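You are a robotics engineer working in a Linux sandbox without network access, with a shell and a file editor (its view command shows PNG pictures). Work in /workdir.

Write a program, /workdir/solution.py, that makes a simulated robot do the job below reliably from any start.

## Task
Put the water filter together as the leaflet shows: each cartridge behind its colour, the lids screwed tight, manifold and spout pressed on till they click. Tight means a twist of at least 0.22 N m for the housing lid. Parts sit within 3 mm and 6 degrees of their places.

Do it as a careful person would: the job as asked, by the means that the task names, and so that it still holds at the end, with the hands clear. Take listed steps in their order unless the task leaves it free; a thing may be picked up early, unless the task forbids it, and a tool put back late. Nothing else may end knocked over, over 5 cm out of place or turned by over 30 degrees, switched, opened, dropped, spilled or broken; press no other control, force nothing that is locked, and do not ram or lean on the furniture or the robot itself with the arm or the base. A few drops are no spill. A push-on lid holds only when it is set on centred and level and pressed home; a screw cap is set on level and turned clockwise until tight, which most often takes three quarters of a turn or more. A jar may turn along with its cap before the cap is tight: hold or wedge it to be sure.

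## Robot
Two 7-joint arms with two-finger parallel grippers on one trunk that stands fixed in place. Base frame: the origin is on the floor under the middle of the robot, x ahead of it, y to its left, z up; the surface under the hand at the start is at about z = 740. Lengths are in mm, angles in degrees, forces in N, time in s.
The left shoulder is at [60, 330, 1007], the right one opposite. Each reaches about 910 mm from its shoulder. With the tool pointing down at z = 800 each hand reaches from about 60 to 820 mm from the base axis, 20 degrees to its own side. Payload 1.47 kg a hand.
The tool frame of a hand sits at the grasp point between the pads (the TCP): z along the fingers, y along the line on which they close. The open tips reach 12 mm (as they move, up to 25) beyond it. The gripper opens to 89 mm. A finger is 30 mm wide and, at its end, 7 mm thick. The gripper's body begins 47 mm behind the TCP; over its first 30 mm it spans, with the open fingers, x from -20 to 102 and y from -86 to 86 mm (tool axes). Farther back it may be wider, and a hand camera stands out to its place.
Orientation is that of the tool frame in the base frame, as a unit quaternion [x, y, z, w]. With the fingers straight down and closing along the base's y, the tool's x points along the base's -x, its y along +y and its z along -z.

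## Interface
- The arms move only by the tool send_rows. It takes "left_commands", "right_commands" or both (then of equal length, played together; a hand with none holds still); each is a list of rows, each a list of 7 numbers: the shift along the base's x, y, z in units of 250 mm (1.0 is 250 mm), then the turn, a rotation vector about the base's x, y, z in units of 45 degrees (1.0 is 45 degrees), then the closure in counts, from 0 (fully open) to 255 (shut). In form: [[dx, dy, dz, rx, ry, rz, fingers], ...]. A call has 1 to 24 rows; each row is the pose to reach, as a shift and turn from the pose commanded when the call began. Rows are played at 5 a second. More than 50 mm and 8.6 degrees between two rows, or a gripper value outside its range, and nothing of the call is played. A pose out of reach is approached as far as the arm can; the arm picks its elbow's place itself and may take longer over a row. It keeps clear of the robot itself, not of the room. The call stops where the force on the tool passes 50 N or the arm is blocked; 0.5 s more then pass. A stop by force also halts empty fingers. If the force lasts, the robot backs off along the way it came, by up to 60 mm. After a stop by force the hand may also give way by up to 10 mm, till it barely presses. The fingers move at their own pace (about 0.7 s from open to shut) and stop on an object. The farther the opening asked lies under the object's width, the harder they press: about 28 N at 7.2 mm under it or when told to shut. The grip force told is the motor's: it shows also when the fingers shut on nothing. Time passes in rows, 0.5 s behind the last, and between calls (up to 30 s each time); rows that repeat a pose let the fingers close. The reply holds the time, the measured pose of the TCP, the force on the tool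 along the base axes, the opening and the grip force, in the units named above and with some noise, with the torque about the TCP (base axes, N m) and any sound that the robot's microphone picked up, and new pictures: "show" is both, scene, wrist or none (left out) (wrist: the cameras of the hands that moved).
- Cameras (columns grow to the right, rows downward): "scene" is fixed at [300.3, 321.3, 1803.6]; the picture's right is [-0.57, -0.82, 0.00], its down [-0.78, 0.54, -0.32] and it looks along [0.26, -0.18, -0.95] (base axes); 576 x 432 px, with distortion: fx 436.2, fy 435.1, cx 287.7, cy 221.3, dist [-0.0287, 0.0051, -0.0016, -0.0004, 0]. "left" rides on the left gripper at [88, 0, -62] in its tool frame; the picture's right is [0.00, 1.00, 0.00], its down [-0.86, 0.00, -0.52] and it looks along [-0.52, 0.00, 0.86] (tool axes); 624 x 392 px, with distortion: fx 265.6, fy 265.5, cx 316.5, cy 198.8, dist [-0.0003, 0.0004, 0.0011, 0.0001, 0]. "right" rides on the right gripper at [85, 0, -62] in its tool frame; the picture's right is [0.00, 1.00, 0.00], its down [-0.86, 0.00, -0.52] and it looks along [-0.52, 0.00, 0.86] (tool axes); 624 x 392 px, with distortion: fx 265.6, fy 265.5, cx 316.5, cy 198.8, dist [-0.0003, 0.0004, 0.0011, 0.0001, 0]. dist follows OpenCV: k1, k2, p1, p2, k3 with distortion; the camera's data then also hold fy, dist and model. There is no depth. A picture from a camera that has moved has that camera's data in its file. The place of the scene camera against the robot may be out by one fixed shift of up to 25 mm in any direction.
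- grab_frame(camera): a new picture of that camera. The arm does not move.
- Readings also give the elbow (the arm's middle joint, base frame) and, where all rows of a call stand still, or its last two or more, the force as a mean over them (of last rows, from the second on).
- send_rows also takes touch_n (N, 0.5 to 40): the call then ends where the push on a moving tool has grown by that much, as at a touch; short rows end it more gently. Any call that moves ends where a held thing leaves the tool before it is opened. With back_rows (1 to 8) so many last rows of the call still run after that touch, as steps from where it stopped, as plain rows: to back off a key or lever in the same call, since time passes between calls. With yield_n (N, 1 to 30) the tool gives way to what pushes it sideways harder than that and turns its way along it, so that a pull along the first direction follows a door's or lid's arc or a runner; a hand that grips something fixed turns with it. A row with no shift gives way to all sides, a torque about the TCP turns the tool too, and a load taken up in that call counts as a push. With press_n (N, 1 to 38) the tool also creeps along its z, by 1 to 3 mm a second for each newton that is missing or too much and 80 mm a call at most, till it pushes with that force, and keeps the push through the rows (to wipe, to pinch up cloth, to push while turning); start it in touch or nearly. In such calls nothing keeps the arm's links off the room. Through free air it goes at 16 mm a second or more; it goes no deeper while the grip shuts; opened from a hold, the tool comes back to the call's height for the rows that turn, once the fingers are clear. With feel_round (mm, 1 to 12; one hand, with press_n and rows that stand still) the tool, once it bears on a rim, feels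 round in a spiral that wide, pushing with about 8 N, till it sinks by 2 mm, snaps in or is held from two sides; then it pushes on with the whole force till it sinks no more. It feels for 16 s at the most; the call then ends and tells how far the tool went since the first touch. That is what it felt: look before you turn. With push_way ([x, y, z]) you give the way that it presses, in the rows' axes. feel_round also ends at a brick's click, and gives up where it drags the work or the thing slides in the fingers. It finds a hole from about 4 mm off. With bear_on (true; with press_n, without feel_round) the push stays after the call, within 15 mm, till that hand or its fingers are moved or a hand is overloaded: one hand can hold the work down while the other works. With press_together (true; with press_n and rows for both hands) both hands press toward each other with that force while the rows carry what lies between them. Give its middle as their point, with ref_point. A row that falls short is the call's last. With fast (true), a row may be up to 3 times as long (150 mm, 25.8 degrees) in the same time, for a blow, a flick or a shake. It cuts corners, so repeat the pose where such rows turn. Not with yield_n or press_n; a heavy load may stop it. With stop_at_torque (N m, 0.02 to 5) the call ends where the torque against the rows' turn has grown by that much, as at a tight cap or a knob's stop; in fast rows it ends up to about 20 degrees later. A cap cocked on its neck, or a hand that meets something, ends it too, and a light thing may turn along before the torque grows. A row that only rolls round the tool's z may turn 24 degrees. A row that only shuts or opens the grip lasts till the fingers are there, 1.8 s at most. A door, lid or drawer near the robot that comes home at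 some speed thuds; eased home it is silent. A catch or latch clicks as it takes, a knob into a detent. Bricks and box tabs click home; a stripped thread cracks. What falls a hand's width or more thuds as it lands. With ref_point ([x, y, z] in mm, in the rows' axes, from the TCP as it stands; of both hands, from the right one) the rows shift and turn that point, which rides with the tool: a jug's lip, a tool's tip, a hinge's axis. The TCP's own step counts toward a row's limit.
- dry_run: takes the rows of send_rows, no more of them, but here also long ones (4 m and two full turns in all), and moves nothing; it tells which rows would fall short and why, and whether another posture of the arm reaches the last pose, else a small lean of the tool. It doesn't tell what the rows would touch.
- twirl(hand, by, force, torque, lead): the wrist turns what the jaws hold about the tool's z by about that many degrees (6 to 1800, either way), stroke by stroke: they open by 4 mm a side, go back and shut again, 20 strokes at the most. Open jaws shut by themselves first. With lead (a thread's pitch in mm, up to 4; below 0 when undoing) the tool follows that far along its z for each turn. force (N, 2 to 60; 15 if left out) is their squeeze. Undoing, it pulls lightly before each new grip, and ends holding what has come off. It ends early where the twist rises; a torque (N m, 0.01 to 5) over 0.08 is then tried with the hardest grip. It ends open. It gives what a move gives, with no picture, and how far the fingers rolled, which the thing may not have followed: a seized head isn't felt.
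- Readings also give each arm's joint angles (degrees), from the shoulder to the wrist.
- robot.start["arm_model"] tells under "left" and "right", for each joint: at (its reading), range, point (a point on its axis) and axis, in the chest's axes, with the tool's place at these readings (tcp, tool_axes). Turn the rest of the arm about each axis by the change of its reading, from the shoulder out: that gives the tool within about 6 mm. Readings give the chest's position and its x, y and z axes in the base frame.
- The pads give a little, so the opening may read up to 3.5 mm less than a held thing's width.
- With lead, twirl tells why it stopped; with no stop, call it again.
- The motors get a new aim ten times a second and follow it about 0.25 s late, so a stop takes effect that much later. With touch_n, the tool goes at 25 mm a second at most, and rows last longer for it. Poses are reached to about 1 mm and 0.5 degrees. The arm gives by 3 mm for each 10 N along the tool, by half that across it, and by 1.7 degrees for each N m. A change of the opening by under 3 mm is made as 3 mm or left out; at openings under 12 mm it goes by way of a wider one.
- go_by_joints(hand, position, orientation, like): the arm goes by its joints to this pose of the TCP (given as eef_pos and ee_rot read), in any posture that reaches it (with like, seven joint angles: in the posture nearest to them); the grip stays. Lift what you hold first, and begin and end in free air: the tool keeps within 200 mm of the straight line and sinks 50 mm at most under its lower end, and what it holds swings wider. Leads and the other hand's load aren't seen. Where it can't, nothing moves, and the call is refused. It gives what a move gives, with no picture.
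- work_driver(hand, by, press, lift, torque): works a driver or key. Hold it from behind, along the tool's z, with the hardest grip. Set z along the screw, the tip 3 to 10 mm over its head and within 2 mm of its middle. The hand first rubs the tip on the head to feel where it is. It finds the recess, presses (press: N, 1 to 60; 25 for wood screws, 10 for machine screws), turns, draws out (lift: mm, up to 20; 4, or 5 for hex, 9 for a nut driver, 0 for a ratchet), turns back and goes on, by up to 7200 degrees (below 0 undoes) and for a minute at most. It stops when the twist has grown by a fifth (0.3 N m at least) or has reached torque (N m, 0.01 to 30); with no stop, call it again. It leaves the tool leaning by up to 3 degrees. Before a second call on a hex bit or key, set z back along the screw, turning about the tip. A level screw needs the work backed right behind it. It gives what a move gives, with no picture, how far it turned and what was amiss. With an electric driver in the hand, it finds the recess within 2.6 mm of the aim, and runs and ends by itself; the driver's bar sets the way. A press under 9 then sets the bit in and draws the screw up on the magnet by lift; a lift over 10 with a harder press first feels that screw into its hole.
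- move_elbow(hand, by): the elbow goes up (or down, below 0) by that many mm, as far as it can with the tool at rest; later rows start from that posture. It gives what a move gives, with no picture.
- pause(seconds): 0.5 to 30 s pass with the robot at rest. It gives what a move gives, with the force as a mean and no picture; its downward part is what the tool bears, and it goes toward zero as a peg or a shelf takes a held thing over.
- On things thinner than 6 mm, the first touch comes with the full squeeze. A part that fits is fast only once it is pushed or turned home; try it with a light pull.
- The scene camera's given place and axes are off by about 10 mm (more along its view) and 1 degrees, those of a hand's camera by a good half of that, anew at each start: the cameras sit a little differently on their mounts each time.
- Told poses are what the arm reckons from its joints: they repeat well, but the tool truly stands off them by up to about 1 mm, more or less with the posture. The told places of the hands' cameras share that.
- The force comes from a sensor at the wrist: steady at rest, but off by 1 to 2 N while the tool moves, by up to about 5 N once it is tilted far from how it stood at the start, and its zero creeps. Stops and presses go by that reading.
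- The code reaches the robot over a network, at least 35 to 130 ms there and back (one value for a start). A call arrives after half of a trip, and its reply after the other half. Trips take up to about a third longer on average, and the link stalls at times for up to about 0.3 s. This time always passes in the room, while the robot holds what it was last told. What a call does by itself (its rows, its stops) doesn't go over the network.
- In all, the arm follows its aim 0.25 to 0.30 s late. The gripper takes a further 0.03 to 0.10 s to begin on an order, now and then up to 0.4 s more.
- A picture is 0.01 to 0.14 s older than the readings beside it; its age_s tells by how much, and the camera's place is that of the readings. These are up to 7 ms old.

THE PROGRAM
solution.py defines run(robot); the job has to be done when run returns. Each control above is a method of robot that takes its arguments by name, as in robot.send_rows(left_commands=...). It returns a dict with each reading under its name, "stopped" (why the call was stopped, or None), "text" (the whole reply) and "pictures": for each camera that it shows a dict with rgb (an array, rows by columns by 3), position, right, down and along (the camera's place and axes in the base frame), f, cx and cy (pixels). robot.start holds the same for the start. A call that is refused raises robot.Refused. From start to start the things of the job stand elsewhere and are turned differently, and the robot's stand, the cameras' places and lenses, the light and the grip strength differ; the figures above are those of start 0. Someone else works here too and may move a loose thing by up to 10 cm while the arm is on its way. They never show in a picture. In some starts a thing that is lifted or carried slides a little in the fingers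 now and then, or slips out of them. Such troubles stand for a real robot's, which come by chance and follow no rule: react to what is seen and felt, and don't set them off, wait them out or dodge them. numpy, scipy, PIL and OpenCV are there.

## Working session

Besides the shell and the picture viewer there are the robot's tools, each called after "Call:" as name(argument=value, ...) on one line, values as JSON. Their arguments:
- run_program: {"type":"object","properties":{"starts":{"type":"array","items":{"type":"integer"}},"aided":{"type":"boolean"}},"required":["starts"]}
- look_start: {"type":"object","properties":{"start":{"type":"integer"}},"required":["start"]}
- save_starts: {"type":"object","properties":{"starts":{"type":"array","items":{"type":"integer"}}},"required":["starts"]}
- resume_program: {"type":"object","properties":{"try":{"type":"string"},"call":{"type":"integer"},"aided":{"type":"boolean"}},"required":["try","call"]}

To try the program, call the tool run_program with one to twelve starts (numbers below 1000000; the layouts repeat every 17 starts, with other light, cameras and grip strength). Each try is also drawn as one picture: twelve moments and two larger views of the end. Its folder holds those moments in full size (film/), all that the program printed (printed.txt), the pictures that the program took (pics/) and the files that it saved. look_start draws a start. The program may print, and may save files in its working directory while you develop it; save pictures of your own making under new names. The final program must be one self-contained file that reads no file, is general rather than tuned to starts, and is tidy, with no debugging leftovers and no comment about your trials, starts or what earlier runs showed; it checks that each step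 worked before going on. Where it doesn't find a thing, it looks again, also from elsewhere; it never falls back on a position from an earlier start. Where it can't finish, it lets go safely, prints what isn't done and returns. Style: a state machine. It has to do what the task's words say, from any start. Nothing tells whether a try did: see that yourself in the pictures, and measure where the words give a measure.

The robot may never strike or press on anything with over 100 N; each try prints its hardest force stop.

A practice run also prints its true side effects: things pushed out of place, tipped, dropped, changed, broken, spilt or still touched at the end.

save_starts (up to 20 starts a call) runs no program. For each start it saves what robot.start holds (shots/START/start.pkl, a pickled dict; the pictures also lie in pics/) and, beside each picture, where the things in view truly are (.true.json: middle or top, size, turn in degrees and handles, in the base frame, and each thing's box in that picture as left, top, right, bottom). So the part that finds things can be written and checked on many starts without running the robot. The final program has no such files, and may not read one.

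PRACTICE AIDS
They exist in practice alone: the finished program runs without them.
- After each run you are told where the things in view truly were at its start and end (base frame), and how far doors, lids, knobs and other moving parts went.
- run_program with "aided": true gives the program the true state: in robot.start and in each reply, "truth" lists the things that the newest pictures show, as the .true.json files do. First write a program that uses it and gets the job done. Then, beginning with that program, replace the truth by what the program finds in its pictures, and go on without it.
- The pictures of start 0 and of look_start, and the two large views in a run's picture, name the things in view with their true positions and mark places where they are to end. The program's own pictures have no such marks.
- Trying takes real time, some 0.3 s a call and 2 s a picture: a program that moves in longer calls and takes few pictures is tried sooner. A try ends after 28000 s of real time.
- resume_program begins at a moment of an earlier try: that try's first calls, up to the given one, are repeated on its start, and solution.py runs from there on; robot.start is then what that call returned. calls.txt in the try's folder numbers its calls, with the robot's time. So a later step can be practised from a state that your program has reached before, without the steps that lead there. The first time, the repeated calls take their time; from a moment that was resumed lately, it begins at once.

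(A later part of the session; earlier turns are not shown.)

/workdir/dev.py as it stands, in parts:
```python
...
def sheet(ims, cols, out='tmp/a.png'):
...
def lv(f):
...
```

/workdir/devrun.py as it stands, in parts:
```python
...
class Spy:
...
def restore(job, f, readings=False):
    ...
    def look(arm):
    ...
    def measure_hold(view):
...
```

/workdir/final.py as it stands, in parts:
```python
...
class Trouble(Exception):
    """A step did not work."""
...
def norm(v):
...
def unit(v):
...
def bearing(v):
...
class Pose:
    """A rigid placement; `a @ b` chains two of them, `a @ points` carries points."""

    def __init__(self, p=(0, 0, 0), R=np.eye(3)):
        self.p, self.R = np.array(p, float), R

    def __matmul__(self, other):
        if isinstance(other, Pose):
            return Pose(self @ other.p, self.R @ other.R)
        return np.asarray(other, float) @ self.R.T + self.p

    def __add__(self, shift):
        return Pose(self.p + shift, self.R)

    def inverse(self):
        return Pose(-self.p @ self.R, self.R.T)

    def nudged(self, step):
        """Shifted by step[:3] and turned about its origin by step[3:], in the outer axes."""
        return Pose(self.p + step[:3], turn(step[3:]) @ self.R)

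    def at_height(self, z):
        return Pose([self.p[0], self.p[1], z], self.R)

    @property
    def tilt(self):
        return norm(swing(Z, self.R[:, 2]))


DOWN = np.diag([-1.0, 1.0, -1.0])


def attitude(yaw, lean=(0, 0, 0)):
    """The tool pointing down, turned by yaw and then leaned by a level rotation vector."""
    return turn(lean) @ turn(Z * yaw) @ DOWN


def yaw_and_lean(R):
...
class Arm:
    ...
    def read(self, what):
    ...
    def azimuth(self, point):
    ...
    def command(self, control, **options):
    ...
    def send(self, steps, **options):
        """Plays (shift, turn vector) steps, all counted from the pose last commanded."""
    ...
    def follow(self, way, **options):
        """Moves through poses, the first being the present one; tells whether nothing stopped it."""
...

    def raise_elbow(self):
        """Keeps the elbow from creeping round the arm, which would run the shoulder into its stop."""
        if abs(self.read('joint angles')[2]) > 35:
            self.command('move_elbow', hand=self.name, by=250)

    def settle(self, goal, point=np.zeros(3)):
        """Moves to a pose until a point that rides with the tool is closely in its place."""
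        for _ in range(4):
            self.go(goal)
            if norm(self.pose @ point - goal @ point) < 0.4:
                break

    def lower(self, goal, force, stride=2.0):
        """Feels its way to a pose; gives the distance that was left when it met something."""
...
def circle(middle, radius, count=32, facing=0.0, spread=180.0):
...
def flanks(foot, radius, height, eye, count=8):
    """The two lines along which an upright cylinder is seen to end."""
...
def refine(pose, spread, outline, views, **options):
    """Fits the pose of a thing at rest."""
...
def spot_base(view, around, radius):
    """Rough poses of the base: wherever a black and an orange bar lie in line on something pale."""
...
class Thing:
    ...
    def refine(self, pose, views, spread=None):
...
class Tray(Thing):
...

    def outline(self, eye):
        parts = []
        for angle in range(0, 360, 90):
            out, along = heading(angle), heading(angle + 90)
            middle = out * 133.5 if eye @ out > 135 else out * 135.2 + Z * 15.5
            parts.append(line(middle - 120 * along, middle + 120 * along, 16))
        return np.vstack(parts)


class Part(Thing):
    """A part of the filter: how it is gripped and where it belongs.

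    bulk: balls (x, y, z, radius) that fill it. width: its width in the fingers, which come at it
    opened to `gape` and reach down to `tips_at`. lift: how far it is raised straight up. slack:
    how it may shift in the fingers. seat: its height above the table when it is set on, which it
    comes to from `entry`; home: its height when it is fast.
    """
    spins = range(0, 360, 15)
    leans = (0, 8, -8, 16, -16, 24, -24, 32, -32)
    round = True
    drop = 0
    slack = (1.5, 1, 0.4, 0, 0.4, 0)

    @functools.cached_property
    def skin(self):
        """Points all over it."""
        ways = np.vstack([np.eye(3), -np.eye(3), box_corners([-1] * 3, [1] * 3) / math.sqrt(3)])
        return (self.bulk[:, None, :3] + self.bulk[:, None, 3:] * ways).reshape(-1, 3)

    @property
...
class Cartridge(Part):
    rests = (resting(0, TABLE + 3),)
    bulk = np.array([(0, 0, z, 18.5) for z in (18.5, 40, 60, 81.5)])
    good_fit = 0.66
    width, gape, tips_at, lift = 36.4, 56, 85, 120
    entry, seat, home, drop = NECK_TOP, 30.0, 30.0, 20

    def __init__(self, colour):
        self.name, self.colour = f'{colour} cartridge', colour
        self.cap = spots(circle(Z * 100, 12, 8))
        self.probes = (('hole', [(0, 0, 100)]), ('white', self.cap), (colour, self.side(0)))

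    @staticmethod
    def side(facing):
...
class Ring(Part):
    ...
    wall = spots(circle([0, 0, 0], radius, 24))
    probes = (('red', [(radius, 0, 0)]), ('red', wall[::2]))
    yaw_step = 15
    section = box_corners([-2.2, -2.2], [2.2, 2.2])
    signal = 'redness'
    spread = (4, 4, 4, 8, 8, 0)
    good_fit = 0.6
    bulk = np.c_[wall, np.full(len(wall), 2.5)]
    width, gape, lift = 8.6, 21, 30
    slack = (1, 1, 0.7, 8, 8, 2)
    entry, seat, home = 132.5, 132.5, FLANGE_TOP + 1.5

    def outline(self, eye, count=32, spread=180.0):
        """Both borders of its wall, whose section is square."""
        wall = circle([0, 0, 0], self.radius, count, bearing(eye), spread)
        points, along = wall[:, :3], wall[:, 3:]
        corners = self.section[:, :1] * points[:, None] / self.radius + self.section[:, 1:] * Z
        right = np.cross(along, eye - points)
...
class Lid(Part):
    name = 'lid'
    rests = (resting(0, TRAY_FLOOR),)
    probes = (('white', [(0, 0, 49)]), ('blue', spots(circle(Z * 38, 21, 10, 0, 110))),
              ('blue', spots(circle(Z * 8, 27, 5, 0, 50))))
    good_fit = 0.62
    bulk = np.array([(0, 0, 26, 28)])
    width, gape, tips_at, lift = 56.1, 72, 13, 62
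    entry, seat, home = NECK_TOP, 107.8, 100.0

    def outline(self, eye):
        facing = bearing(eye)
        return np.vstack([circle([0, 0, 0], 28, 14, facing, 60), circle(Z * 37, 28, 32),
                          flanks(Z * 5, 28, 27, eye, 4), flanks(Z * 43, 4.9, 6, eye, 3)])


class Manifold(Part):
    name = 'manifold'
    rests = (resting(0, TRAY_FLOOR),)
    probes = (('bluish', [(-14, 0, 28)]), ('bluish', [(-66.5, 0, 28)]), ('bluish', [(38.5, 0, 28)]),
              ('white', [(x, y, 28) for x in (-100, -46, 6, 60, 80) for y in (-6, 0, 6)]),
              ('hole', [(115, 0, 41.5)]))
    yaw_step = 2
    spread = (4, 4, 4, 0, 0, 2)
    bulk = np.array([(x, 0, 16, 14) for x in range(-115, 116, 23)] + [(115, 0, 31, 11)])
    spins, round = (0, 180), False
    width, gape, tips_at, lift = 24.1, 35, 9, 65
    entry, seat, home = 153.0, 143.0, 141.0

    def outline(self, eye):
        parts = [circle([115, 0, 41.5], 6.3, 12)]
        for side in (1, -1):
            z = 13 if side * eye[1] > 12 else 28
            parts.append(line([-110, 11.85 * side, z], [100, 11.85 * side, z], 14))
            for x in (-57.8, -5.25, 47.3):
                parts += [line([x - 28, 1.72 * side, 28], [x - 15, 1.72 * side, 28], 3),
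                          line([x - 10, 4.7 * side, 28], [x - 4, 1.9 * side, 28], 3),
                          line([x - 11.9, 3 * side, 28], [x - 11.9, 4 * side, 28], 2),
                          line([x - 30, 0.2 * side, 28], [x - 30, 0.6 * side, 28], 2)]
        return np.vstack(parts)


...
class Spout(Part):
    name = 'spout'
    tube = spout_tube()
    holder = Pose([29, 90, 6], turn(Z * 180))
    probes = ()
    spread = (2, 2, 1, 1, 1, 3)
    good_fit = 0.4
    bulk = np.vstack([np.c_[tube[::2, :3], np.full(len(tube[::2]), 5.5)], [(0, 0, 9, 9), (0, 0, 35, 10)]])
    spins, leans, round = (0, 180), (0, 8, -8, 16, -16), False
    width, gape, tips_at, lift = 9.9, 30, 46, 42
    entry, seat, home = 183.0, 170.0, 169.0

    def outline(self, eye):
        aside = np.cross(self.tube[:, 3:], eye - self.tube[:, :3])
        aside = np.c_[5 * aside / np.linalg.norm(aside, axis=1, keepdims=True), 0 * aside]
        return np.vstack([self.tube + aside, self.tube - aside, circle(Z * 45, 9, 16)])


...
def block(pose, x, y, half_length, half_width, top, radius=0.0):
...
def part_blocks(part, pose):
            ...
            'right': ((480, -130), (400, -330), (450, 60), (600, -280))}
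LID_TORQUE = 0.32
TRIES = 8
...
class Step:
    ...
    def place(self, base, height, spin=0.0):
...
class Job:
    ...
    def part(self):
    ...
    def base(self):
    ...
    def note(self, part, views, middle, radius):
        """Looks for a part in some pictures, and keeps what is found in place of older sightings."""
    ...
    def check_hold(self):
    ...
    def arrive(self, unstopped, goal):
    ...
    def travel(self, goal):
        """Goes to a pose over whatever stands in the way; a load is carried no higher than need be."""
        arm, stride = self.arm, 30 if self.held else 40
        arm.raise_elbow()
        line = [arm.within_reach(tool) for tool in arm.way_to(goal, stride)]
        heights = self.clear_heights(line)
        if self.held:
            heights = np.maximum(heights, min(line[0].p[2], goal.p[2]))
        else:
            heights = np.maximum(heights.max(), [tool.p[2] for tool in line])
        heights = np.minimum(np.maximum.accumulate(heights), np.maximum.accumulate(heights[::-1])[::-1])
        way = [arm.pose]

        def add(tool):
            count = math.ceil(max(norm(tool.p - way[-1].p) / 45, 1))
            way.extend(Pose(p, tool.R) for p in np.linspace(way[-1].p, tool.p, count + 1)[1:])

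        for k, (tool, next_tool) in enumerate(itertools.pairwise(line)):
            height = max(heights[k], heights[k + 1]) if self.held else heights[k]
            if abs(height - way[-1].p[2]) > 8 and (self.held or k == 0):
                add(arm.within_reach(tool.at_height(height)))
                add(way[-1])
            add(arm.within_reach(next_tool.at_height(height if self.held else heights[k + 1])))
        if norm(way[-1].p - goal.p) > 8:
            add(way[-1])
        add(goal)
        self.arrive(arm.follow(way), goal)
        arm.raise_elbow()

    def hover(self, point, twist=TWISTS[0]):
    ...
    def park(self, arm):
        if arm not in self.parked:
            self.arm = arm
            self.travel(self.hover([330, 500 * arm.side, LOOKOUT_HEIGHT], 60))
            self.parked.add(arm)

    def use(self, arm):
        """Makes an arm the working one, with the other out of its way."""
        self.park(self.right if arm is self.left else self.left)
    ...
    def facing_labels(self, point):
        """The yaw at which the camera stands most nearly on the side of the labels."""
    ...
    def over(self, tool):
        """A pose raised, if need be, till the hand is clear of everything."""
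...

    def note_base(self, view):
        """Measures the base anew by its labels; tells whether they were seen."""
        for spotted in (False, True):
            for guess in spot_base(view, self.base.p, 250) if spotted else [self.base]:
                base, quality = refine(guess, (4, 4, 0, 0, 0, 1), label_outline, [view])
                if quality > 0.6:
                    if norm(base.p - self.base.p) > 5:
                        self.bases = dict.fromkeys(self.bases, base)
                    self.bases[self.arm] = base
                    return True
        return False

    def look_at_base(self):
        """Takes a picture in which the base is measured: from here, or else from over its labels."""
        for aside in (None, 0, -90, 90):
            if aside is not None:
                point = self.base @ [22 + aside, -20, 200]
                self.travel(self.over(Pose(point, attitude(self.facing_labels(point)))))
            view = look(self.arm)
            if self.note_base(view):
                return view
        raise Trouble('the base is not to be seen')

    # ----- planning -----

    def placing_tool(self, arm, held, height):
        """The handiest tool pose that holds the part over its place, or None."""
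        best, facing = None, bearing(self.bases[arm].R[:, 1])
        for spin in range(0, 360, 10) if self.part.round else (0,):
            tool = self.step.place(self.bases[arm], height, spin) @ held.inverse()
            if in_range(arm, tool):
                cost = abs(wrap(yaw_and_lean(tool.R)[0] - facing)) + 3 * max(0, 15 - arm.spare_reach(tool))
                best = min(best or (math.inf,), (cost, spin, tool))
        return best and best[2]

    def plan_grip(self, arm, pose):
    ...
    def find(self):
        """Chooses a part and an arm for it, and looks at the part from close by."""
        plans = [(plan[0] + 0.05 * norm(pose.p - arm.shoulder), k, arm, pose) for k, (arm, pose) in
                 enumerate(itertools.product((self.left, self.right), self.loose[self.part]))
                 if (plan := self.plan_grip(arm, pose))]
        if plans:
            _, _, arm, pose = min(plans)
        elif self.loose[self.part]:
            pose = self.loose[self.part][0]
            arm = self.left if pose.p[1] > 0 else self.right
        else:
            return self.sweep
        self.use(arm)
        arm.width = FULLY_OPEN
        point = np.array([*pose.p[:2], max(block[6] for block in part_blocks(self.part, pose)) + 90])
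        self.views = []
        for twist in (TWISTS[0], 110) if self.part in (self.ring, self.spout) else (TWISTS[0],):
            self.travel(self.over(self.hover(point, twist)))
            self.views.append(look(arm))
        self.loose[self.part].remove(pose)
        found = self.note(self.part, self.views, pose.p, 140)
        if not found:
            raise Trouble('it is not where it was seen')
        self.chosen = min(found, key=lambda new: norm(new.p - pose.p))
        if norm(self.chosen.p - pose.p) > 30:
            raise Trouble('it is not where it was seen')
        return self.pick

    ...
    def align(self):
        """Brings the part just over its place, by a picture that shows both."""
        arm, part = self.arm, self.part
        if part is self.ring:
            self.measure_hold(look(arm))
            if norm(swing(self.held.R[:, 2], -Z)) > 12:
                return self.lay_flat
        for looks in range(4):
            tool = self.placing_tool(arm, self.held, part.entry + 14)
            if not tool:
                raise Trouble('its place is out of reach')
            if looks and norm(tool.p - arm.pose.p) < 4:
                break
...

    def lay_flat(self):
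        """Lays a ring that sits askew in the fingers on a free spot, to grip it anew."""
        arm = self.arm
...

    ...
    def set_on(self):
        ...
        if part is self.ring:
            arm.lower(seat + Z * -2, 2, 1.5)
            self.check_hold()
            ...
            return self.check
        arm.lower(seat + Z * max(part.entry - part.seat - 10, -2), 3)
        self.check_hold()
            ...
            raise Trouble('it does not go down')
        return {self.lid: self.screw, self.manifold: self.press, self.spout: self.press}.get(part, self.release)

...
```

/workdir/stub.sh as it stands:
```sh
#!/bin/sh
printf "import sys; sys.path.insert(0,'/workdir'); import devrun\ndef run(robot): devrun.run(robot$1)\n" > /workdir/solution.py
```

Call:
resume_program(try="029_start4", call=199)

```text
start 4: the program ran to its end; ended at 295 s after 4 calls; force stops 0; side effects: none; picture: runs/030_start4/film.png
truly, at the start (base frame, mm): water filter base middle [574.0, 50.0, 817.0], turned -97.0 degrees; sediment cartridge middle [629.0, 342.0, 796.0], turned -115.0 degrees; sealing ring middle [544.0, 525.0, 742.0], turned -15.0 degrees; carbon cartridge middle [642.0, 247.0, 796.0], turned 162.0 degrees; sealing ring middle [429.0, 348.0, 757.0], turned -29.0 degrees; mineral cartridge middle [630.0, 438.0, 796.0], turned -91.0 degrees; sealing ring middle [734.0, 340.0, 742.0], turned 173.0 degrees; housing lid middle [506.0, -179.0, 772.0], turned -91.0 degrees; housing lid middle [504.0, -262.0, 772.0], turned -91.0 degrees; housing lid middle [503.0, -345.0, 772.0], turned -91.0 degrees; pipe manifold middle [594.0, -264.0, 767.0], turned -91.0 degrees; swivel spout middle [669.0, -262.0, 795.0], turned 179.0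 degrees; cartridge tray middle [568.0, 357.0, 748.0], turned -91.0 degrees; filter lid tray middle [579.0, -263.0, 758.0], turned -91.0 degrees
truly, at the end (base frame, mm): water filter base middle [574.0, 50.0, 817.0], turned -97.0 degrees; sediment cartridge middle [596.0, 152.0, 820.0], turned -132.0 degrees; sealing ring middle [597.0, 152.0, 837.0], turned -63.0 degrees; carbon cartridge middle [585.0, 69.0, 820.0], turned 136.0 degrees; sealing ring middle [586.0, 68.0, 837.0], turned -103.0 degrees; mineral cartridge middle [574.0, -17.0, 820.0], turned -138.0 degrees; sealing ring middle [734.0, 340.0, 742.0], turned 173.0 degrees; housing lid middle [506.0, -179.0, 772.0], turned -91.0 degrees; housing lid middle [504.0, -262.0, 772.0], turned -91.0 degrees; housing lid middle [503.0, -345.0, 772.0], turned -91.0 degrees; pipe manifold middle [594.0, -264.0, 767.0], turned -91.0 degrees; swivel spout middle [669.0, -262.0, 795.0], turned 179.0 degrees; cartridge tray middle [568.0, 357.0, 748.0], turned -91.0 degrees
start 281.8 [645.8 -30.3 937.4] [-143.9, -52.0, 169.5, 45.0, 8.2, 83.5, -148.0]
up 283.6 [ 606.6   -6.  1069.8] [-138.6, -46.4, 151.5, 34.7, 20.5, 101.8, -151.4]
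time: 287.6 left_eef_pos: [449.9, 330.4, 1069.2] left_ee_rot: [-0.499, 0.866, 0.001, 0.0] left_ft_force: [-0.5, -0.3, -0.2] left_ft_torque: [0.06, -0.07, -0.01] left_opening: 88.8 left_gripper_force: 
gbj 287.6 [ 449.9  330.4 1069.2] [8.3, -17.4, -7.0, 117.7, -2.3, 79.6, -118.1]
time: 291.1 left_eef_pos: [560.0, 99.3, 999.7] left_ee_rot: [0.999, -0.043, -0.001, -0.001] left_ft_force: [-0.4, -0.5, -0.1] left_ft_torque: [0.09, -0.06, 0.0] left_opening: 88.8 left_gripper_force: 
gbj 291.1 [560.   99.3 999.7] [24.0, 14.7, 0.9, 93.0, -0.3, 72.4, 20.0]
time: 294.7 left_eef_pos: [329.3, 499.9, 1070.0] left_ee_rot: [0.721, -0.693, 0.001, 0.0] left_ft_force: [-0.2, -0.1, 0.0] left_ft_torque: [0.03, -0.03, -0.01] left_opening: 88.8 left_gripper_force: 0
gbj 294.7 [ 329.3  499.9 1070. ] [-29.7, -31.3, -1.9, 128.8, -0.9, 82.4, -119.0]
```

View /workdir/tmp/a.png

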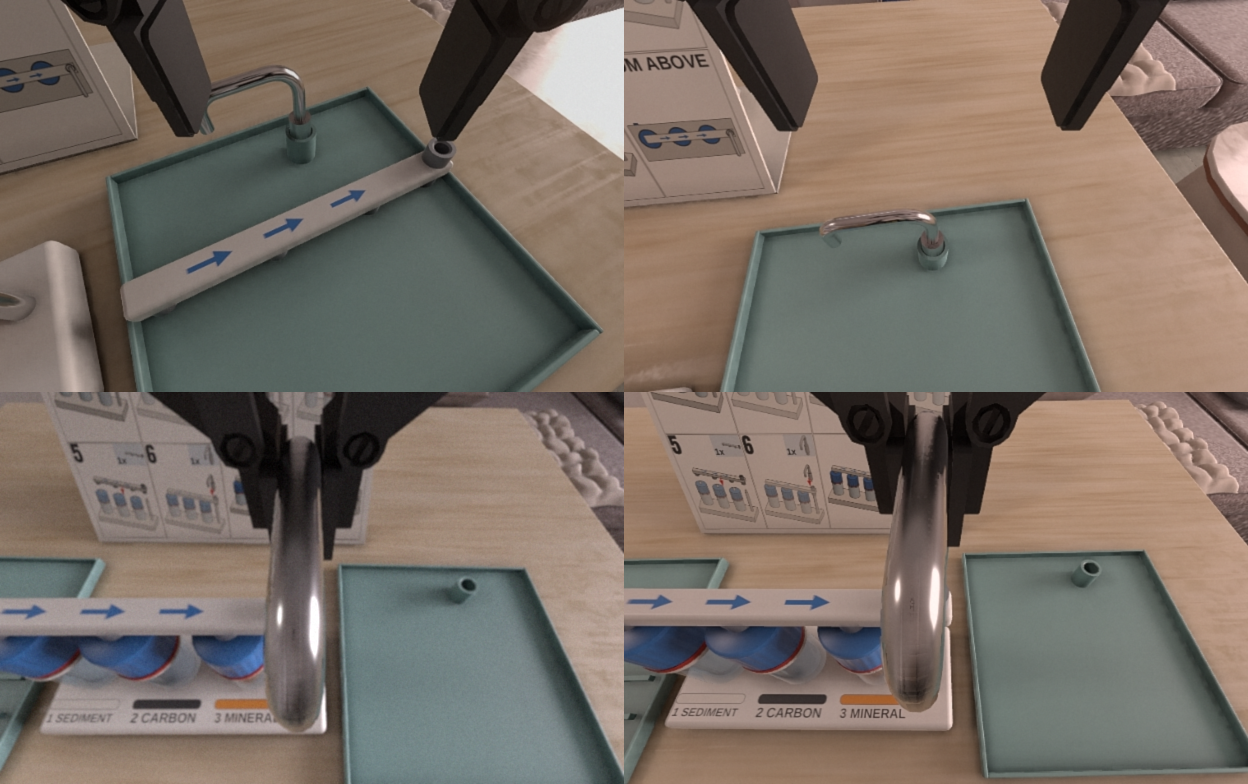

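```bash
cd /workdir
sed -n 392,398p runs/029_start7/calls.txt | cut -c1-250; cat > solution.py <<'E'
import sys; sys.path.insert(0,'/workdir')
import devrun
from src.f_job import *
def run(robot):
    job = Job(robot); devrun.restore(job, '/workdir/runs/029_start7/j0392_set_on.pk'); a = job.arm; f0 = a.force
    def st():
        T = robot.grab_frame(camera=a.name)['truth']
        print(a.pose @ job.held.p, a.force - f0, a.read('ft_torque'), [(t['name'][:8], t['centre'], t['yaw'], t['tilt']) for t in T if 'manif' in t['name'] or 'base' in t['name']])
    print(job.step.place(job.base, 143).p, bearing(job.base.R[:, 0]), bearing((a.pose @ job.held).R[:, 0]))
    st()
    a.go(a.pose + Z * -8)
    for k in range(9):
        a.send([(Z * -1.5, 0 * Z)] * 3); st()
        if norm(a.force - f0) > 15: break
E
```

```text
392 730.5 s send_rows
393 732.1 s send_rows
394 733.3 s send_rows
395 734.8 s send_rows
396 736.0 s send_rows
397 741.0 s send_rows
398 743.1 s send_rows
```

Call:
resume_program(try="029_start7", call=392, aided=true)

```text
start 7: the program ran to its end; ended at 742 s after 20 calls; force stops 0; side effects: wf manifold is still touched; picture: runs/031_start7/film.png
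truly, at the start (base frame, mm): water filter base middle [576.0, 38.0, 817.0], turned -91.0 degrees; sediment cartridge middle [645.0, 360.0, 796.0], turned -90.0 degrees; sealing ring middle [434.0, 292.0, 752.0], turned 74.0 degrees; carbon cartridge middle [662.0, 253.0, 796.0], turned 45.0 degrees; sealing ring middle [477.0, 441.0, 754.0], turned 48.0 degrees; mineral cartridge middle [646.0, 413.0, 796.0], turned 18.0 degrees; sealing ring middle [724.0, 355.0, 757.0], turned -155.0 degrees; housing lid middle [513.0, -163.0, 772.0], turned -63.0 degrees; housing lid middle [510.0, -260.0, 772.0], turned -90.0 degrees; housing lid middle [510.0, -343.0, 772.0], turned -90.0 degrees; pipe manifold middle [600.0, -260.0, 767.0], turned -90.0 degrees; swivel spout middle [675.0, -256.0, 795.0], turned -180.0 degrees; filter lid tray middle [585.0, -260.0, 758.0], turned -90.0 degrees
truly, at the end (base frame, mm): water filter base middle [573.0, 39.0, 817.0], turned -92.0 degrees; sealing ring middle [583.0, 143.0, 837.0], turned -93.0 degrees; carbon cartridge middle [582.0, 58.0, 820.0], turned 24.0 degrees; sealing ring middle [582.0, 58.0, 837.0], turned -42.0 degrees; mineral cartridge middle [580.0, -25.0, 820.0], turned -33.0 degrees; sealing ring middle [580.0, -27.0, 837.0], turned 167.0 degrees; housing lid middle [580.0, -26.0, 866.0], turned 146.0 degrees; housing lid middle [582.0, 59.0, 866.0], turned 106.0 degrees; housing lid middle [585.0, 144.0, 866.0], turned 78.0 degrees; pipe manifold middle [582.0, 29.0, 903.0], turned -92.0 degrees; swivel spout middle [675.0, -256.0, 795.0], turned -180.0 degrees; water filter leaflet middle [846.0, 22.0, 873.0], turned -87.0 degrees; filter lid tray middle [585.0, -260.0, 758.0], turned -90.0 degrees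; cartridge tray middle [585.0, 360.0, 748.0], turned -90.0 degrees
[581.4  28.8 883. ] -91.44390379359383 -91.45858906882832
[581.7  28.8 902.6] [0. 0. 0.] [-0.03, -0.03, 0.02] [('water fi', [573.0, 39.0, 817.0], -92.0, 0), ('pipe man', [581.0, 29.0, 917.0], -92.0, 0)]
[581.6  28.8 893.5] [ 0.4  0.2 -0.1] [-0.05, 0.02, 0.01] [('water fi', [573.0, 39.0, 817.0], -92.0, 0), ('pipe man', [582.0, 29.0, 907.0], -92.0, 0)]
[581.5  28.5 892.1] [ 0.4  0.  -0.1] [-0.04, 0.04, 0.01] [('water fi', [573.0, 39.0, 817.0], -92.0, 0), ('pipe man', [581.0, 29.0, 906.0], -92.0, 0)]
[581.7  28.7 890.5] [ 0.3 -0.2  0. ] [-0.05, 0.01, 0.01] [('water fi', [573.0, 39.0, 817.0], -92.0, 0), ('pipe man', [581.0, 29.0, 904.0], -92.0, 0)]
[581.8  28.4 889.4] [-0.4 -1.1  2.2] [-0.07, -0.02, 0.03] [('water fi', [573.0, 39.0, 817.0], -92.0, 0), ('pipe man', [582.0, 29.0, 903.0], -92.0, 0)]
[581.8  28.6 889.3] [-1.  -2.3  4.3] [-0.1, 0.0, 0.02] [('water fi', [573.0, 39.0, 817.0], -92.0, 0), ('pipe man', [582.0, 29.0, 903.0], -92.0, 0)]
[581.9  28.4 889.3] [-1.1 -1.5  5.4] [-0.13, 0.04, 0.01] [('water fi', [573.0, 39.0, 817.0], -92.0, 0), ('pipe man', [582.0, 29.0, 903.0], -92.0, 0)]
[582.   28.5 889.3] [-2.5 -3.5  8.3] [-0.16, 0.07, 0.03] [('water fi', [573.0, 39.0, 817.0], -92.0, 0), ('pipe man', [582.0, 29.0, 903.0], -92.0, 0)]
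[582.   28.4 889.2] [-2.6 -2.7  9.6] [-0.19, 0.12, 0.0] [('water fi', [573.0, 39.0, 817.0], -92.0, 0), ('pipe man', [582.0, 29.0, 903.0], -92.0, 0)]
[582.   28.4 889.2] [-4.2 -4.9 12.5] [-0.18, 0.15, 0.03] [('water fi', [573.0, 39.0, 817.0], -92.0, 0), ('pipe man', [582.0, 29.0, 903.0], -92.0, 0)]
```

```bash
cd /workdir && ls runs/029_start7/v03[789]* runs/029_start0/v03[5-9]* runs/029_start4/v05[6-9]*; python - <<'E'
from dev import *
ims=[]
fs=sorted(glob.glob('runs/029_start7/v*align_manifold.pkl'))[:2]+sorted(glob.glob('runs/029_start0/v*align_manifold.pkl'))[-1:]+sorted(glob.glob('runs/029_start0/v*align_lid.pkl'))[-1:]
for f in fs:
    v=lv(f); ims.append(np.ascontiguousarray(v.raw[::-1,::-1,::-1])); print(f, refine(v.base,(4,4,0,0,0,1),label_outline,[v])[1])
sheet(ims,2)
E
```

```text
runs/029_start0/v0351_find_manifold.pkl
runs/029_start0/v0353_pick_manifold.pkl
runs/029_start0/v0363_align_manifold.pkl
runs/029_start0/v0383_check_manifold.pkl
runs/029_start0/v0385_check_manifold.pkl
runs/029_start0/v0387_find_spout.pkl
runs/029_start0/v0389_find_spout.pkl
runs/029_start0/v0391_pick_spout.pkl
runs/029_start0/v0399_align_spout.pkl
runs/029_start4/v0561_check_manifold.pkl
runs/029_start4/v0563_find_spout.pkl
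runs/029_start4/v0565_find_spout.pkl
runs/029_start4/v0567_pick_spout.pkl
runs/029_start4/v0577_align_spout.pkl
runs/029_start4/v0586_align_spout.pkl
runs/029_start4/v0595_align_spout.pkl
runs/029_start7/v0374_align_manifold.pkl
runs/029_start7/v0376_align_manifold.pkl
runs/029_start7/v0378_align_manifold.pkl
runs/029_start7/v0380_align_manifold.pkl
runs/029_start7/v0382_align_manifold.pkl
runs/029_start7/v0384_align_manifold.pkl
runs/029_start7/v0386_align_manifold.pkl
runs/029_start7/v0388_align_manifold.pkl
runs/029_start7/v0390_align_manifold.pkl
runs/029_start7/v0374_align_manifold.pkl 0.38333333333333336
runs/029_start7/v0376_align_manifold.pkl 0.6333333333333333
runs/029_start0/v0363_align_manifold.pkl 0.8166666666666667
runs/029_start0/v0327_align_lid.pkl 0.9166666666666666
```

View /workdir/tmp/a.png

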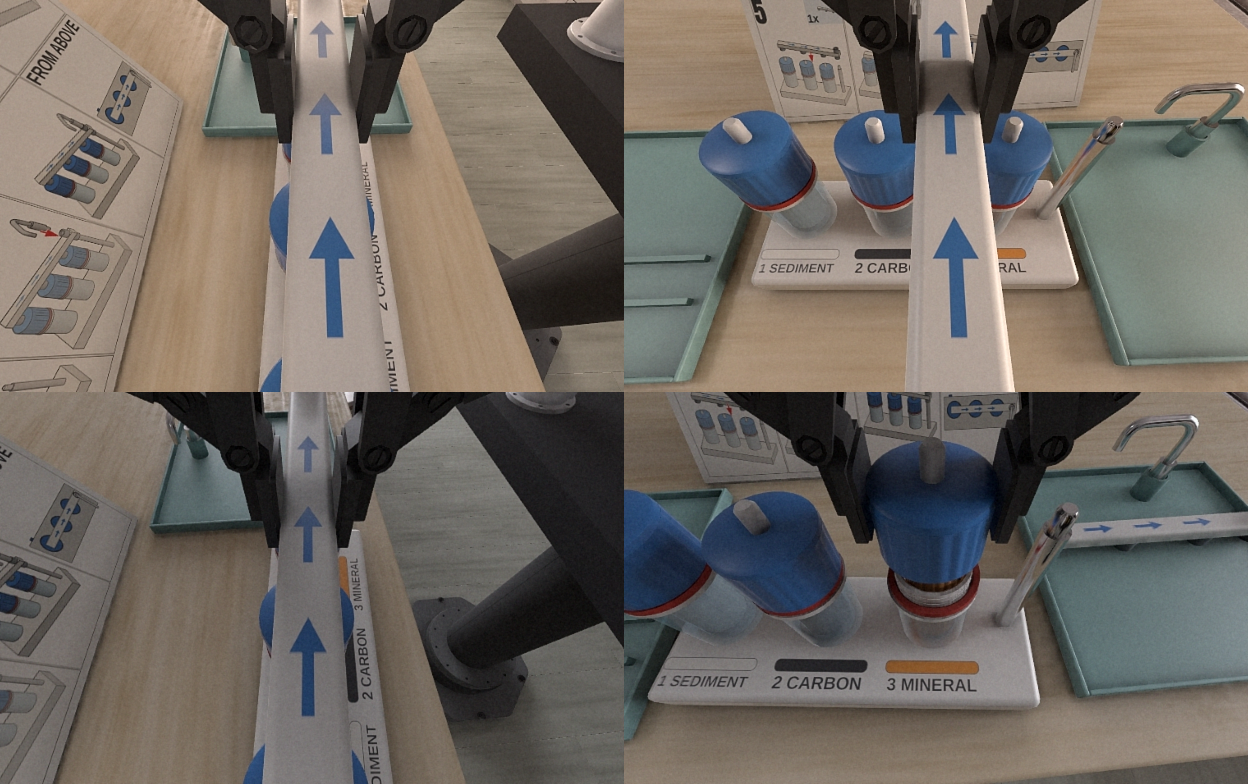

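```bash
cd /workdir && for s in 0 1 4 5 6 7; do echo "== $s"; grep -A1 -E "check \[sealing" runs/029_start$s/log.txt | grep -v "^--" | paste - - | sed -E 's/^#([0-9]+) [0-9]+s check \[sealing ring on housing (.)\]/\1 H\2/' | cut -c1-120; grep -B3 "set_on \[sealing" runs/029_start$s/log.txt | grep hold | tail -9 | awk 'NR%2==0' | cut -c1-170; done; grep -A4 level_ring runs/029_start[016]/log.txt | grep -E "level_ring|>" | cut -c1-100 | head -50
```

```text
== 0
135 H1	   q 0.66 off [ 0.4 -2.2 11.4] err [-0.2 -0.6  0.9] tilt 22.1/23 high 203
149 H1	   q 0.54 off [0.1 0.9 8.1] err [-0.5  0.4 -0.4] tilt 19.6/16 high 259
163 H1	   q 0.52 off [-0.6 -0.7  0.4] err [-0.2 -0.1  0.9] tilt 1.0/0 high 190
195 H2	   q 0.57 off [0.9 0.6 0.3] err [-0.6  0.1  0.8] tilt 0.9/0 high 181
229 H3	   q 0.64 off [ 1.2 -0.3 10. ] err [0.7 0.3 0.5] tilt 20.9/20 high 176
243 H3	   q 0.54 off [ 1.2 -0.6  0.1] err [-0.9 -0.1  0.6] tilt 0.9/0 high 340
   hold [-0.8 23.5 22.4] d [-0.2  0.1  0.1] [ 0.5 -0.4  0.2] before err [ 0.3  1.2 -0.3] tilt 0.2/1 after err [ 0.5  1.4 -0.4] tilt 0.7/1 0.82
   hold [-0.9 23.7 19.5] d [-0.8  0.4  0.7] [-0.7 -0.8  0.3] before err [0.3 0.4 0.8] tilt 0.3/1 after err [0.8 1.  0.1] tilt 1.2/1 0.56
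   hold [ -1.1 -23.4  19.4] d [-0.2 -0.1  0.3] [-0.5 -0.1 -0.1] before err [0.4 0.6 0.7] tilt 0.2/1 after err [0.6 0.5 0.4] tilt 0.7/1 0.62
== 1
152 H1	   q 0.48 off [ 0.6 -1.6 10.4] err [-0.5 -0.1 -0.1] tilt 21.4/24 high 171
172 H1	   #173 short .3, -14.8, 103.8, 6.0, 57.2, 19.8] left_elbow: [183.0, 252.8, 1266.9] left hand out of reach, appro
188 H1	   q 0.56 off [0.6 0.9 0.3] err [ 0.6 -0.5  0.8] tilt 1.0/0 high 131
221 H2	   q 0.55 off [0.7 1.1 0.2] err [ 0.5 -0.1  0.7] tilt 1.7/0 high 6
257 H3	   q 0.68 off [ 0.5 -1.4 10.3] err [0.4 0.7 0.8] tilt 21.2/21 high 173
273 H3	   q 0.76 off [0.6 0.4 0.2] err [0.1 0.5 0.7] tilt 1.0/0 high 183
   hold [ 0.3 23.6 22.3] d [ 0.1 -0.  -0.1] [-0.   0.1 -0.1] before err [0.9 0.2 0.8] tilt 0.1/1 after err [0.8 0.1 0.9] tilt 0.0/1 0.91
   hold [ -0.7 -23.5  22.2] d [ 0.2  0.1 -0.2] [0.1 0.2 0.1] before err [ 0.7  0.5 -0.1] tilt 0.3/1 after err [0.5 0.5 0.1] tilt 0.2/1 0.89
   hold [-0.1 23.2 17.2] d [-0.1  0.1  0.1] [-0.1  0.1  0.1] before err [ 0.5 -0.2  1.6] tilt 0.1/1 after err [ 0.6 -0.1  1.4] tilt 0.2/1 0.93
== 4
140 H1	   q 0.95 off [ 0.8 -0.4 -0.2] err [0.2 0.2 0.3] tilt 0.5/0 high 307
171 H2	   #172 short 3, 173.3, 87.3, 4.8, 66.1, -151.7] left_elbow: [215.1, 236.0, 1244.2] left hand out of reach, appro
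191 H2	   #192 posture left [-132.0, -27.8, 153.9, 93.2, 13.3, 62.2, -157.3]
238 H3	   #239 short , 155.6, 76.5, 15.8, 70.9, -159.8] left_elbow: [206.0, 176.1, 1215.0] left hand out of reach, appro
260 H3	   #261 short 3.0, 164.8, 83.0, 9.3, 65.0, 20.5] left_elbow: [212.2, 196.0, 1224.9] left hand out of reach, appro
   hold [ -0.2 -23.4  22.5] d [ 0.  -0.1 -0.1] [-0.3  0.   0. ] before err [0.  0.5 0.3] tilt 0.2/1 after err [0.  0.5 0.4] tilt 0.2/1 0.94
   hold [-0.6 23.3 22.2] d [-0.1 -0.   0. ] [-0.1 -0.   0.1] before err [0.5 0.2 0.5] tilt 0.2/1 after err [0.6 0.2 0.5] tilt 0.2/1 0.91
== 5
141 H1	   q 0.74 off [-0.3  0.5  9.9] err [ 0.8 -0.2  0.4] tilt 22.5/21 high 199
158 H1	   q 0.55 off [ 0.1  0.3 -0.1] err [-0.8 -0.4  0.4] tilt 1.1/0 high 357
195 H2	   q 0.68 off [-0.  -0.7  0.2] err [ 0.1 -0.6  0.7] tilt 1.4/0 high 358
227 H3	   q 0.81 off [ 1.6  1.  10. ] err [ 0.2 -0.8  0.5] tilt 20.8/21 high 163
242 H3	   q 0.65 off [ 0.2 -1.3  0.1] err [-0.4 -0.2  0.6] tilt 1.1/0 high 1
   hold [ -1.  -23.6  17.8] d [ 0.  0. -0.] [-0.1 -0.1  0. ] before err [ 0.5 -0.1  0.4] tilt 0.2/1 after err [ 0.4 -0.   0.4] tilt 0.1/1 0.89
   hold [  0.4 -23.7  22.4] d [ 0.  -0.1 -0. ] [-0.1 -0.1  0. ] before err [0.9 0.2 0.5] tilt 0.2/1 after err [0.9 0.2 0.5] tilt 0.3/1 0.91
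   hold [ -0.2 -23.6  21.6] d [ 0.  -0.2 -0. ] [-0.3  0.   0. ] before err [ 0.5 -0.7  0.8] tilt 0.1/1 after err [ 0.5 -0.9  0.8] tilt 0.5/1 0.91
== 6
145 H1	   q 0.88 off [0.4 0.1 9.5] err [-0.5  0.3 -0. ] tilt 19.3/19 high 149
159 H1	   q 0.86 off [-0.2 -0.2  8.2] err [-1.1  0.  -0.3] tilt 16.3/14 high 59
173 H1	   q 0.95 off [-0.9 -0.1  0.4] err [-0.9  0.1  0.9] tilt 0.7/0 high 151
207 H2	   q 0.81 off [ 1.  -0.7 10.7] err [-0.6  1.1  0.2] tilt 19.4/19 high 211
222 H2	   q 0.96 off [-0.4 -0.3  0.6] err [-0.1  0.4  1.1] tilt 0.5/0 high 18
256 H3	   q 0.94 off [-0.1 -0.9  8.7] err [-0.4  1.1  0.2] tilt 19.6/18 high 130
272 H3	   q 0.98 off [0.9 0.1 0.2] err [-0.5  0.1  0.7] tilt 0.8/0 high 41
   hold [  0.6 -23.   22.4] d [-0.  -0.1 -0. ] [ 0.4  0.1 -0. ] before err [-0.9  0.4  0.9] tilt 0.3/1 after err [-0.8  0.4  0.9] tilt 0.4/1 0.98
   hold [-0.2 23.8 21.8] d [ 0.  -0.  -0.1] [-0.   0.1 -0. ] before err [-0.2  1.   0.6] tilt 0.1/1 after err [-0.2  1.   0.7] tilt 0.2/1 0.98
   hold [-0.5 23.8 21.7] d [ 0.  0. -0.] [ 0.2 -0.  -0. ] before err [-0.1  0.4  0.7] tilt 0.2/1 after err [-0.1  0.4  0.7] tilt 0.1/1 0.93
== 7
147 H1	   q 0.76 off [-1.  -0.5  0.2] err [0.8 1.  0.7] tilt 0.9/0 high 357
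178 H2	   q 0.81 off [ 1.7  0.8 10.1] err [0.8 1.3 0.6] tilt 21.0/21 high 169
192 H2	   q 0.94 off [-0.  -0.9  0.4] err [1.2 0.9 0.9] tilt 0.8/0 high 6
244 H3	   q 0.9 off [0.5 0.2 9.6] err [0.5 1.2 0.1] tilt 21.5/21 high 183
257 H3	   q 0.91 off [ 0.7 -1.1 -0.2] err [1.  0.7 0.3] tilt 1.0/0 high 345
   hold [ -0.4 -23.4  20.2] d [ 0.2  0.1 -0.2] [-0.2  0.2  0.2] before err [ 1.4  1.  -0.6] tilt 0.4/1 after err [ 1.2  1.  -0.3] tilt 0.6/1 0.95
   hold [ -0.4 -23.2  18.8] d [ 0.1  0.1 -0.1] [-0.1  0.   0.1] before err [ 1.2  1.1 -0.1] tilt 0.5/1 after err [1.1 1.3 0.1] tilt 0.5/1 0.95
   hold [ -0.9 -22.9  21.7] d [ 0.2  0.1 -0.2] [-0.2  0.2  0.1] before err [0.8 0.9 1.1] tilt 0.1/1 after err [0.7 0.9 1.3] tilt 0.2/1 0.88
runs/029_start0/log.txt:#139 216s level_ring [sealing ring on housing 1]
runs/029_start0/log.txt-   > [ 0.4 -0.4  5.5] [0.4 0.  0.3]
runs/029_start0/log.txt-   > [-0.4 -1.2  5.6] [0.3 0.2 0. ]
runs/029_start0/log.txt-   > [-0.5  0.  -1.7] [-0.3  0.2  0.4]
runs/029_start0/log.txt:#153 237s level_ring [sealing ring on housing 1]
runs/029_start0/log.txt-   > [-0.6  0.1  0.5] [-0.2 -0.3  0.5]
runs/029_start0/log.txt-   > [-0.6  0.1  0.5] [ 0.  -0.3  0.1]
runs/029_start0/log.txt-   > [ -0.2  -0.1 -11.9] [ 0.3 -0.4  0. ]
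runs/029_start0/log.txt:#233 358s level_ring [sealing ring on housing 3]
runs/029_start0/log.txt-   > [0.5 0.6 0.2] [ 0.1 -0.2  0.1]
runs/029_start0/log.txt-   > [-0.  -0.3  0.3] [ 0.2 -0.2  0.3]
runs/029_start0/log.txt-   > [  0.5  -0.  -12. ] [ 0.3 -0.4  0.1]
runs/029_start1/log.txt:#156 226s level_ring [sealing ring on housing 1]
runs/029_start1/log.txt-   > [0.  0.3 5.7] [0.  0.3 0.9]
runs/029_start1/log.txt-   > [0.  0.4 5.7] [ 0.2 -0.3  0.1]
runs/029_start1/log.txt-   > [ 1.4  2.1 -0.6] [-0.6  2.6  0.9]
runs/029_start1/log.txt:#178 261s level_ring [sealing ring on housing 1]
runs/029_start1/log.txt-   > [ 0.5 -0.3  1. ] [-0.6 -0.2  2.2]
runs/029_start1/log.txt-   > [ 0.5 -0.4 -0.2] [ 0.2 -0.4  0.1]
runs/029_start1/log.txt-   > [  0.2   1.  -12. ] [ 0.5 -0.6  0.4]
runs/029_start1/log.txt:#261 375s level_ring [sealing ring on housing 3]
runs/029_start1/log.txt-   > [-0.1  0.5  0.8] [-0.7 -0.1  1.7]
runs/029_start1/log.txt-   > [-0.3 -0.1 -0.1] [ 0.  -0.1 -0.2]
runs/029_start1/log.txt-   > [ -0.1  -0.  -11.8] [ 0.1 -0.2  0. ]
runs/029_start6/log.txt:#149 209s level_ring [sealing ring on housing 1]
runs/029_start6/log.txt-   > [ 0.4 -0.7  0.5] [-0.9 -0.8  1.7]
runs/029_start6/log.txt-   > [-0.1  0.3  0.4] [-0.4 -0.1 -0.1]
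runs/029_start6/log.txt-   > [ 0.5  0.5 -2.8] [0.  0.2 0.5]
runs/029_start6/log.txt:#163 235s level_ring [sealing ring on housing 1]
runs/029_start6/log.txt-   > [ 0.7 -0.2  0.3] [ 0.1 -0.1  0.5]
runs/029_start6/log.txt-   > [ 0.8 -0.3  0.3] [-0.1 -0.3 -0.1]
runs/029_start6/log.txt-   > [ -0.6  -0.1 -12.6] [-0.2 -0.1 -0.2]
runs/029_start6/log.txt:#211 295s level_ring [sealing ring on housing 2]
runs/029_start6/log.txt-   > [-0.4  0.3  0.3] [-0.6  0.1  0.5]
runs/029_start6/log.txt-   > [-0.4  0.3  0.2] [-0.4  0.  -0.1]
runs/029_start6/log.txt-   > [  0.7  -0.4 -12.1] [-0.1  0.2 -0.5]
runs/029_start6/log.txt:#260 359s level_ring [sealing ring on housing 3]
runs/029_start6/log.txt-   > [-0.3 -1.1  0.6] [-0.3  0.  -0.2]
runs/029_start6/log.txt-   > [-0.3 -1.1  0.6] [-0.6 -0.1 -0.1]
runs/029_start6/log.txt-   > [ -0.1  -0.4 -12.3] [-0.6  0.  -0.3]
```

```bash
cd /workdir && python - <<'E'
import re
def sub(f, a, b):
    t = open(f).read(); assert t.count(a) == 1, (f, a, t.count(a)); open(f, 'w').write(t.replace(a, b))
open('ed.py', 'w').write('''def sub(f, a, b):
    f = [g for g in __import__('glob').glob('/workdir/src/%s_*.py' % f)][0] if len(f) == 1 else f
    t = open(f).read(); assert t.count(a) == 1, (f, a, t.count(a)); open(f, 'w').write(t.replace(a, b))
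def cut(f, a, z, b):
    f = [g for g in __import__('glob').glob('/workdir/src/%s_*.py' % f)][0] if len(f) == 1 else f
    t = open(f).read(); assert t.count(a) == 1, (f, a, t.count(a)); i = t.index(a); j = t.index(z, i + 1) if z else len(t); open(f, 'w').write(t[:i] + b + t[j:])
''')
from ed import *
cut('a', "    def raise_elbow(self):", "    def settle(", '''    @property
    def wound(self):
        """Whether the elbow has crept round the arm, which would run the shoulder into its stop."""
        return abs(self.read('joint angles')[2]) > 30

    def unwind(self):
        pose, roll = self.pose, self.read('joint angles')[6]
        self.command('go_by_joints', hand=self.name, position=pose.p.tolist(),
                     orientation=Rotation.from_matrix(pose.R).as_quat().tolist(),
                     like=[-self.azimuth(pose.p), 0, 0, 100, 0, 80, roll])

''')
sub('f', "        arm.raise_elbow()\n        line", "        line")
sub('f', "        self.arrive(arm.follow(way), goal)\n        arm.raise_elbow()\n", "        self.arrive(arm.follow(way), goal)\n")
sub('f', "        self.arm = arm\n\n    def look_out", '''        self.arm = arm
        if arm.wound:
            self.travel(self.hover([520, 330 * arm.side, LOOKOUT_HEIGHT], 60))
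            arm.unwind()

    def look_out''')
cut('f', "    def note_base(self, view):", "    # ----- planning", '''    def note_base(self, view):
        """Measures the base anew, by the manifold once that is on or else by the labels."""
        def manifold_outline(eye):
            foot = self.steps[-2].place(Pose(), self.manifold.home).p
            return self.manifold.outline(eye - foot) + np.r_[foot, 0, 0, 0]

        def attempts():
            if self.steps[-2].done:
                yield self.base, manifold_outline
            yield self.base, label_outline
            for guess in spot_base(view, self.base.p, 250):
                yield guess, label_outline

        for guess, outline in attempts():
            base, quality = refine(guess, (4, 4, 0, 0, 0, 1), outline, [view])
            if quality > 0.6:
                if norm(base.p - self.base.p) > 5:
                    self.bases = dict.fromkeys(self.bases, base)
                self.bases[self.arm] = base
                return True
        return False

    def look_at_base(self):
        """Takes a picture in which the base is measured: from here, or else from before its labels."""
        for aside in (None, 0, -110, 110):
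            if aside is not None:
                point = self.base @ [22 + aside, -90, 200]
                yaw = yaw_and_lean(self.arm.pose.R)[0] if self.part is self.manifold else self.facing_labels(point)
                self.travel(self.over(Pose(point, attitude(yaw))))
            view = look(self.arm)
            if self.note_base(view):
                return view
        raise Trouble('the base is not to be seen')

''')
cut('f', "        point = np.array([*pose.p[:2], max(block[6]", "        self.chosen = min(found", '''        top = np.array([*pose.p[:2], max(block[6] for block in part_blocks(self.part, pose))])
        self.loose[self.part].remove(pose)
        self.views = []
        for rise, twist in CLOSE_LOOKS:
            self.travel(self.over(self.hover(top + Z * rise, twist + 20 * self.step.tries)))
            self.views.append(look(arm))
            if len(self.views) >= self.part.looks and (found := self.note(self.part, self.views, pose.p, 140)):
                break
        else:
            raise Trouble('it is not where it was seen')
''')
sub('f', "LID_TORQUE =", "CLOSE_LOOKS = ((90, TWISTS[0]), (90, 110), (170, 70))\nLID_TORQUE =")
sub('d', "    round = True\n    drop = 0\n", "    round, looks = True, 1\n    drop = 0\n    lookout = 0\n")
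sub('d', "    width, gape, lift = 8.6, 21, 30\n", "    width, gape, lift, looks = 8.6, 21, 30, 2\n")
sub('d', "    spins, leans, round = (0, 180), (0, 8, -8, 16, -16), False\n", "    spins, leans, round, looks = (0,), (0, 8, -8, 16, -16), False, 2\n")
sub('d', "24.1, 35, 9, 65\n", "24.1, 35, 5, 65\n    lookout = -95\n")
sub('d', "56.1, 72, 13, 62", "56.1, 72, 8, 62")
sub('d', "36.4, 56, 85, 120", "36.4, 56, 70, 120")
sub('d', "NECK_TOP, 30.0, 30.0, 20", "NECK_TOP, 45.0, 30.0, 10")
cut('f', "        for looks in range(4):", "    def lay_flat", '''        tool = self.over_place()
        for _ in range(4):
            self.travel(tool + self.base.R[:, 1] * part.lookout)
            self.measure_hold(self.look_at_base())
            tool, last = self.over_place(), tool
            if norm(tool.p - last.p) < 4:
                break
        self.go(tool)
        if part is self.ring:
            tool = tool + unit(tool @ self.held.p - tool.p - Z * (tool @ self.held.p - tool.p)[2]) * RING_BIAS[SLOTS.index(self.step.x)]
        arm.settle(tool + ASIDES[self.misses] + Z * -4, self.held.p)
        self.check_hold()
        return self.set_on

    def over_place(self):
        tool = self.placing_tool(self.arm, self.held, self.part.entry + 14)
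        if not tool:
            raise Trouble('its place is out of reach')
        return tool

''')
sub('f', "LID_TORQUE =", "RING_BIAS = (0.8, 1.5, 2.2)\nLID_TORQUE =")
cut('f', "        arm.lower(seat + Z * max(part.entry", "        return {self.lid: self.screw", '''        left = arm.lower(seat + Z * max(part.entry - part.seat - 10, -2), 3)
        if (arm.pose @ self.held.p)[2] < TABLE + part.entry - 2.5:
            arm.lower(arm.pose.at_height(seat.p[2] - 2), 6, 4)
        self.check_hold()
        if arm.pose.p[2] - seat.p[2] > part.drop:
            self.go(over)
            self.misses += 1
            if self.misses == len(ASIDES):
                raise Trouble('it does not go on')
            return self.align
''')
sub('f', "        left = arm.lower(seat", "        arm.lower(seat")
sub('d', "    drop = 0\n", "    drop = 1.7\n")
sub('d', "153.0, 143.0, 141.0", "153.0, 143.0, 141.0\n    drop = 3")
sub('d', "183.0, 170.0, 169.0", "183.0, 170.0, 169.0\n    drop = 4")
cut('d', "    def outline(self, eye):\n        aside = np.cross(self.tube", None, '''    def outline(self, eye):
        aside = np.cross(self.tube[:, 3:], eye - self.tube[:, :3])
        aside = np.c_[5 * aside / np.linalg.norm(aside, axis=1, keepdims=True), 0 * aside]
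        return np.vstack([self.tube + aside, self.tube - aside, circle(Z * 45, 9, 16)])

    def held_outline(self, eye):
        facing = bearing(eye)
        return np.vstack([flanks(Z * 16, 9, 26, eye, 10), circle(Z * 13, 9, 10, facing, 70),
                          circle(Z * 45, 9, 10, facing, 70)])
''')
E
./stub.sh ", resume='029_start5'"; grep -n "" runs/029_start5/calls.txt | sed -n 397,398p
```

```text
397:397 758.7 s grab_frame
398:398 762.0 s send_rows
```

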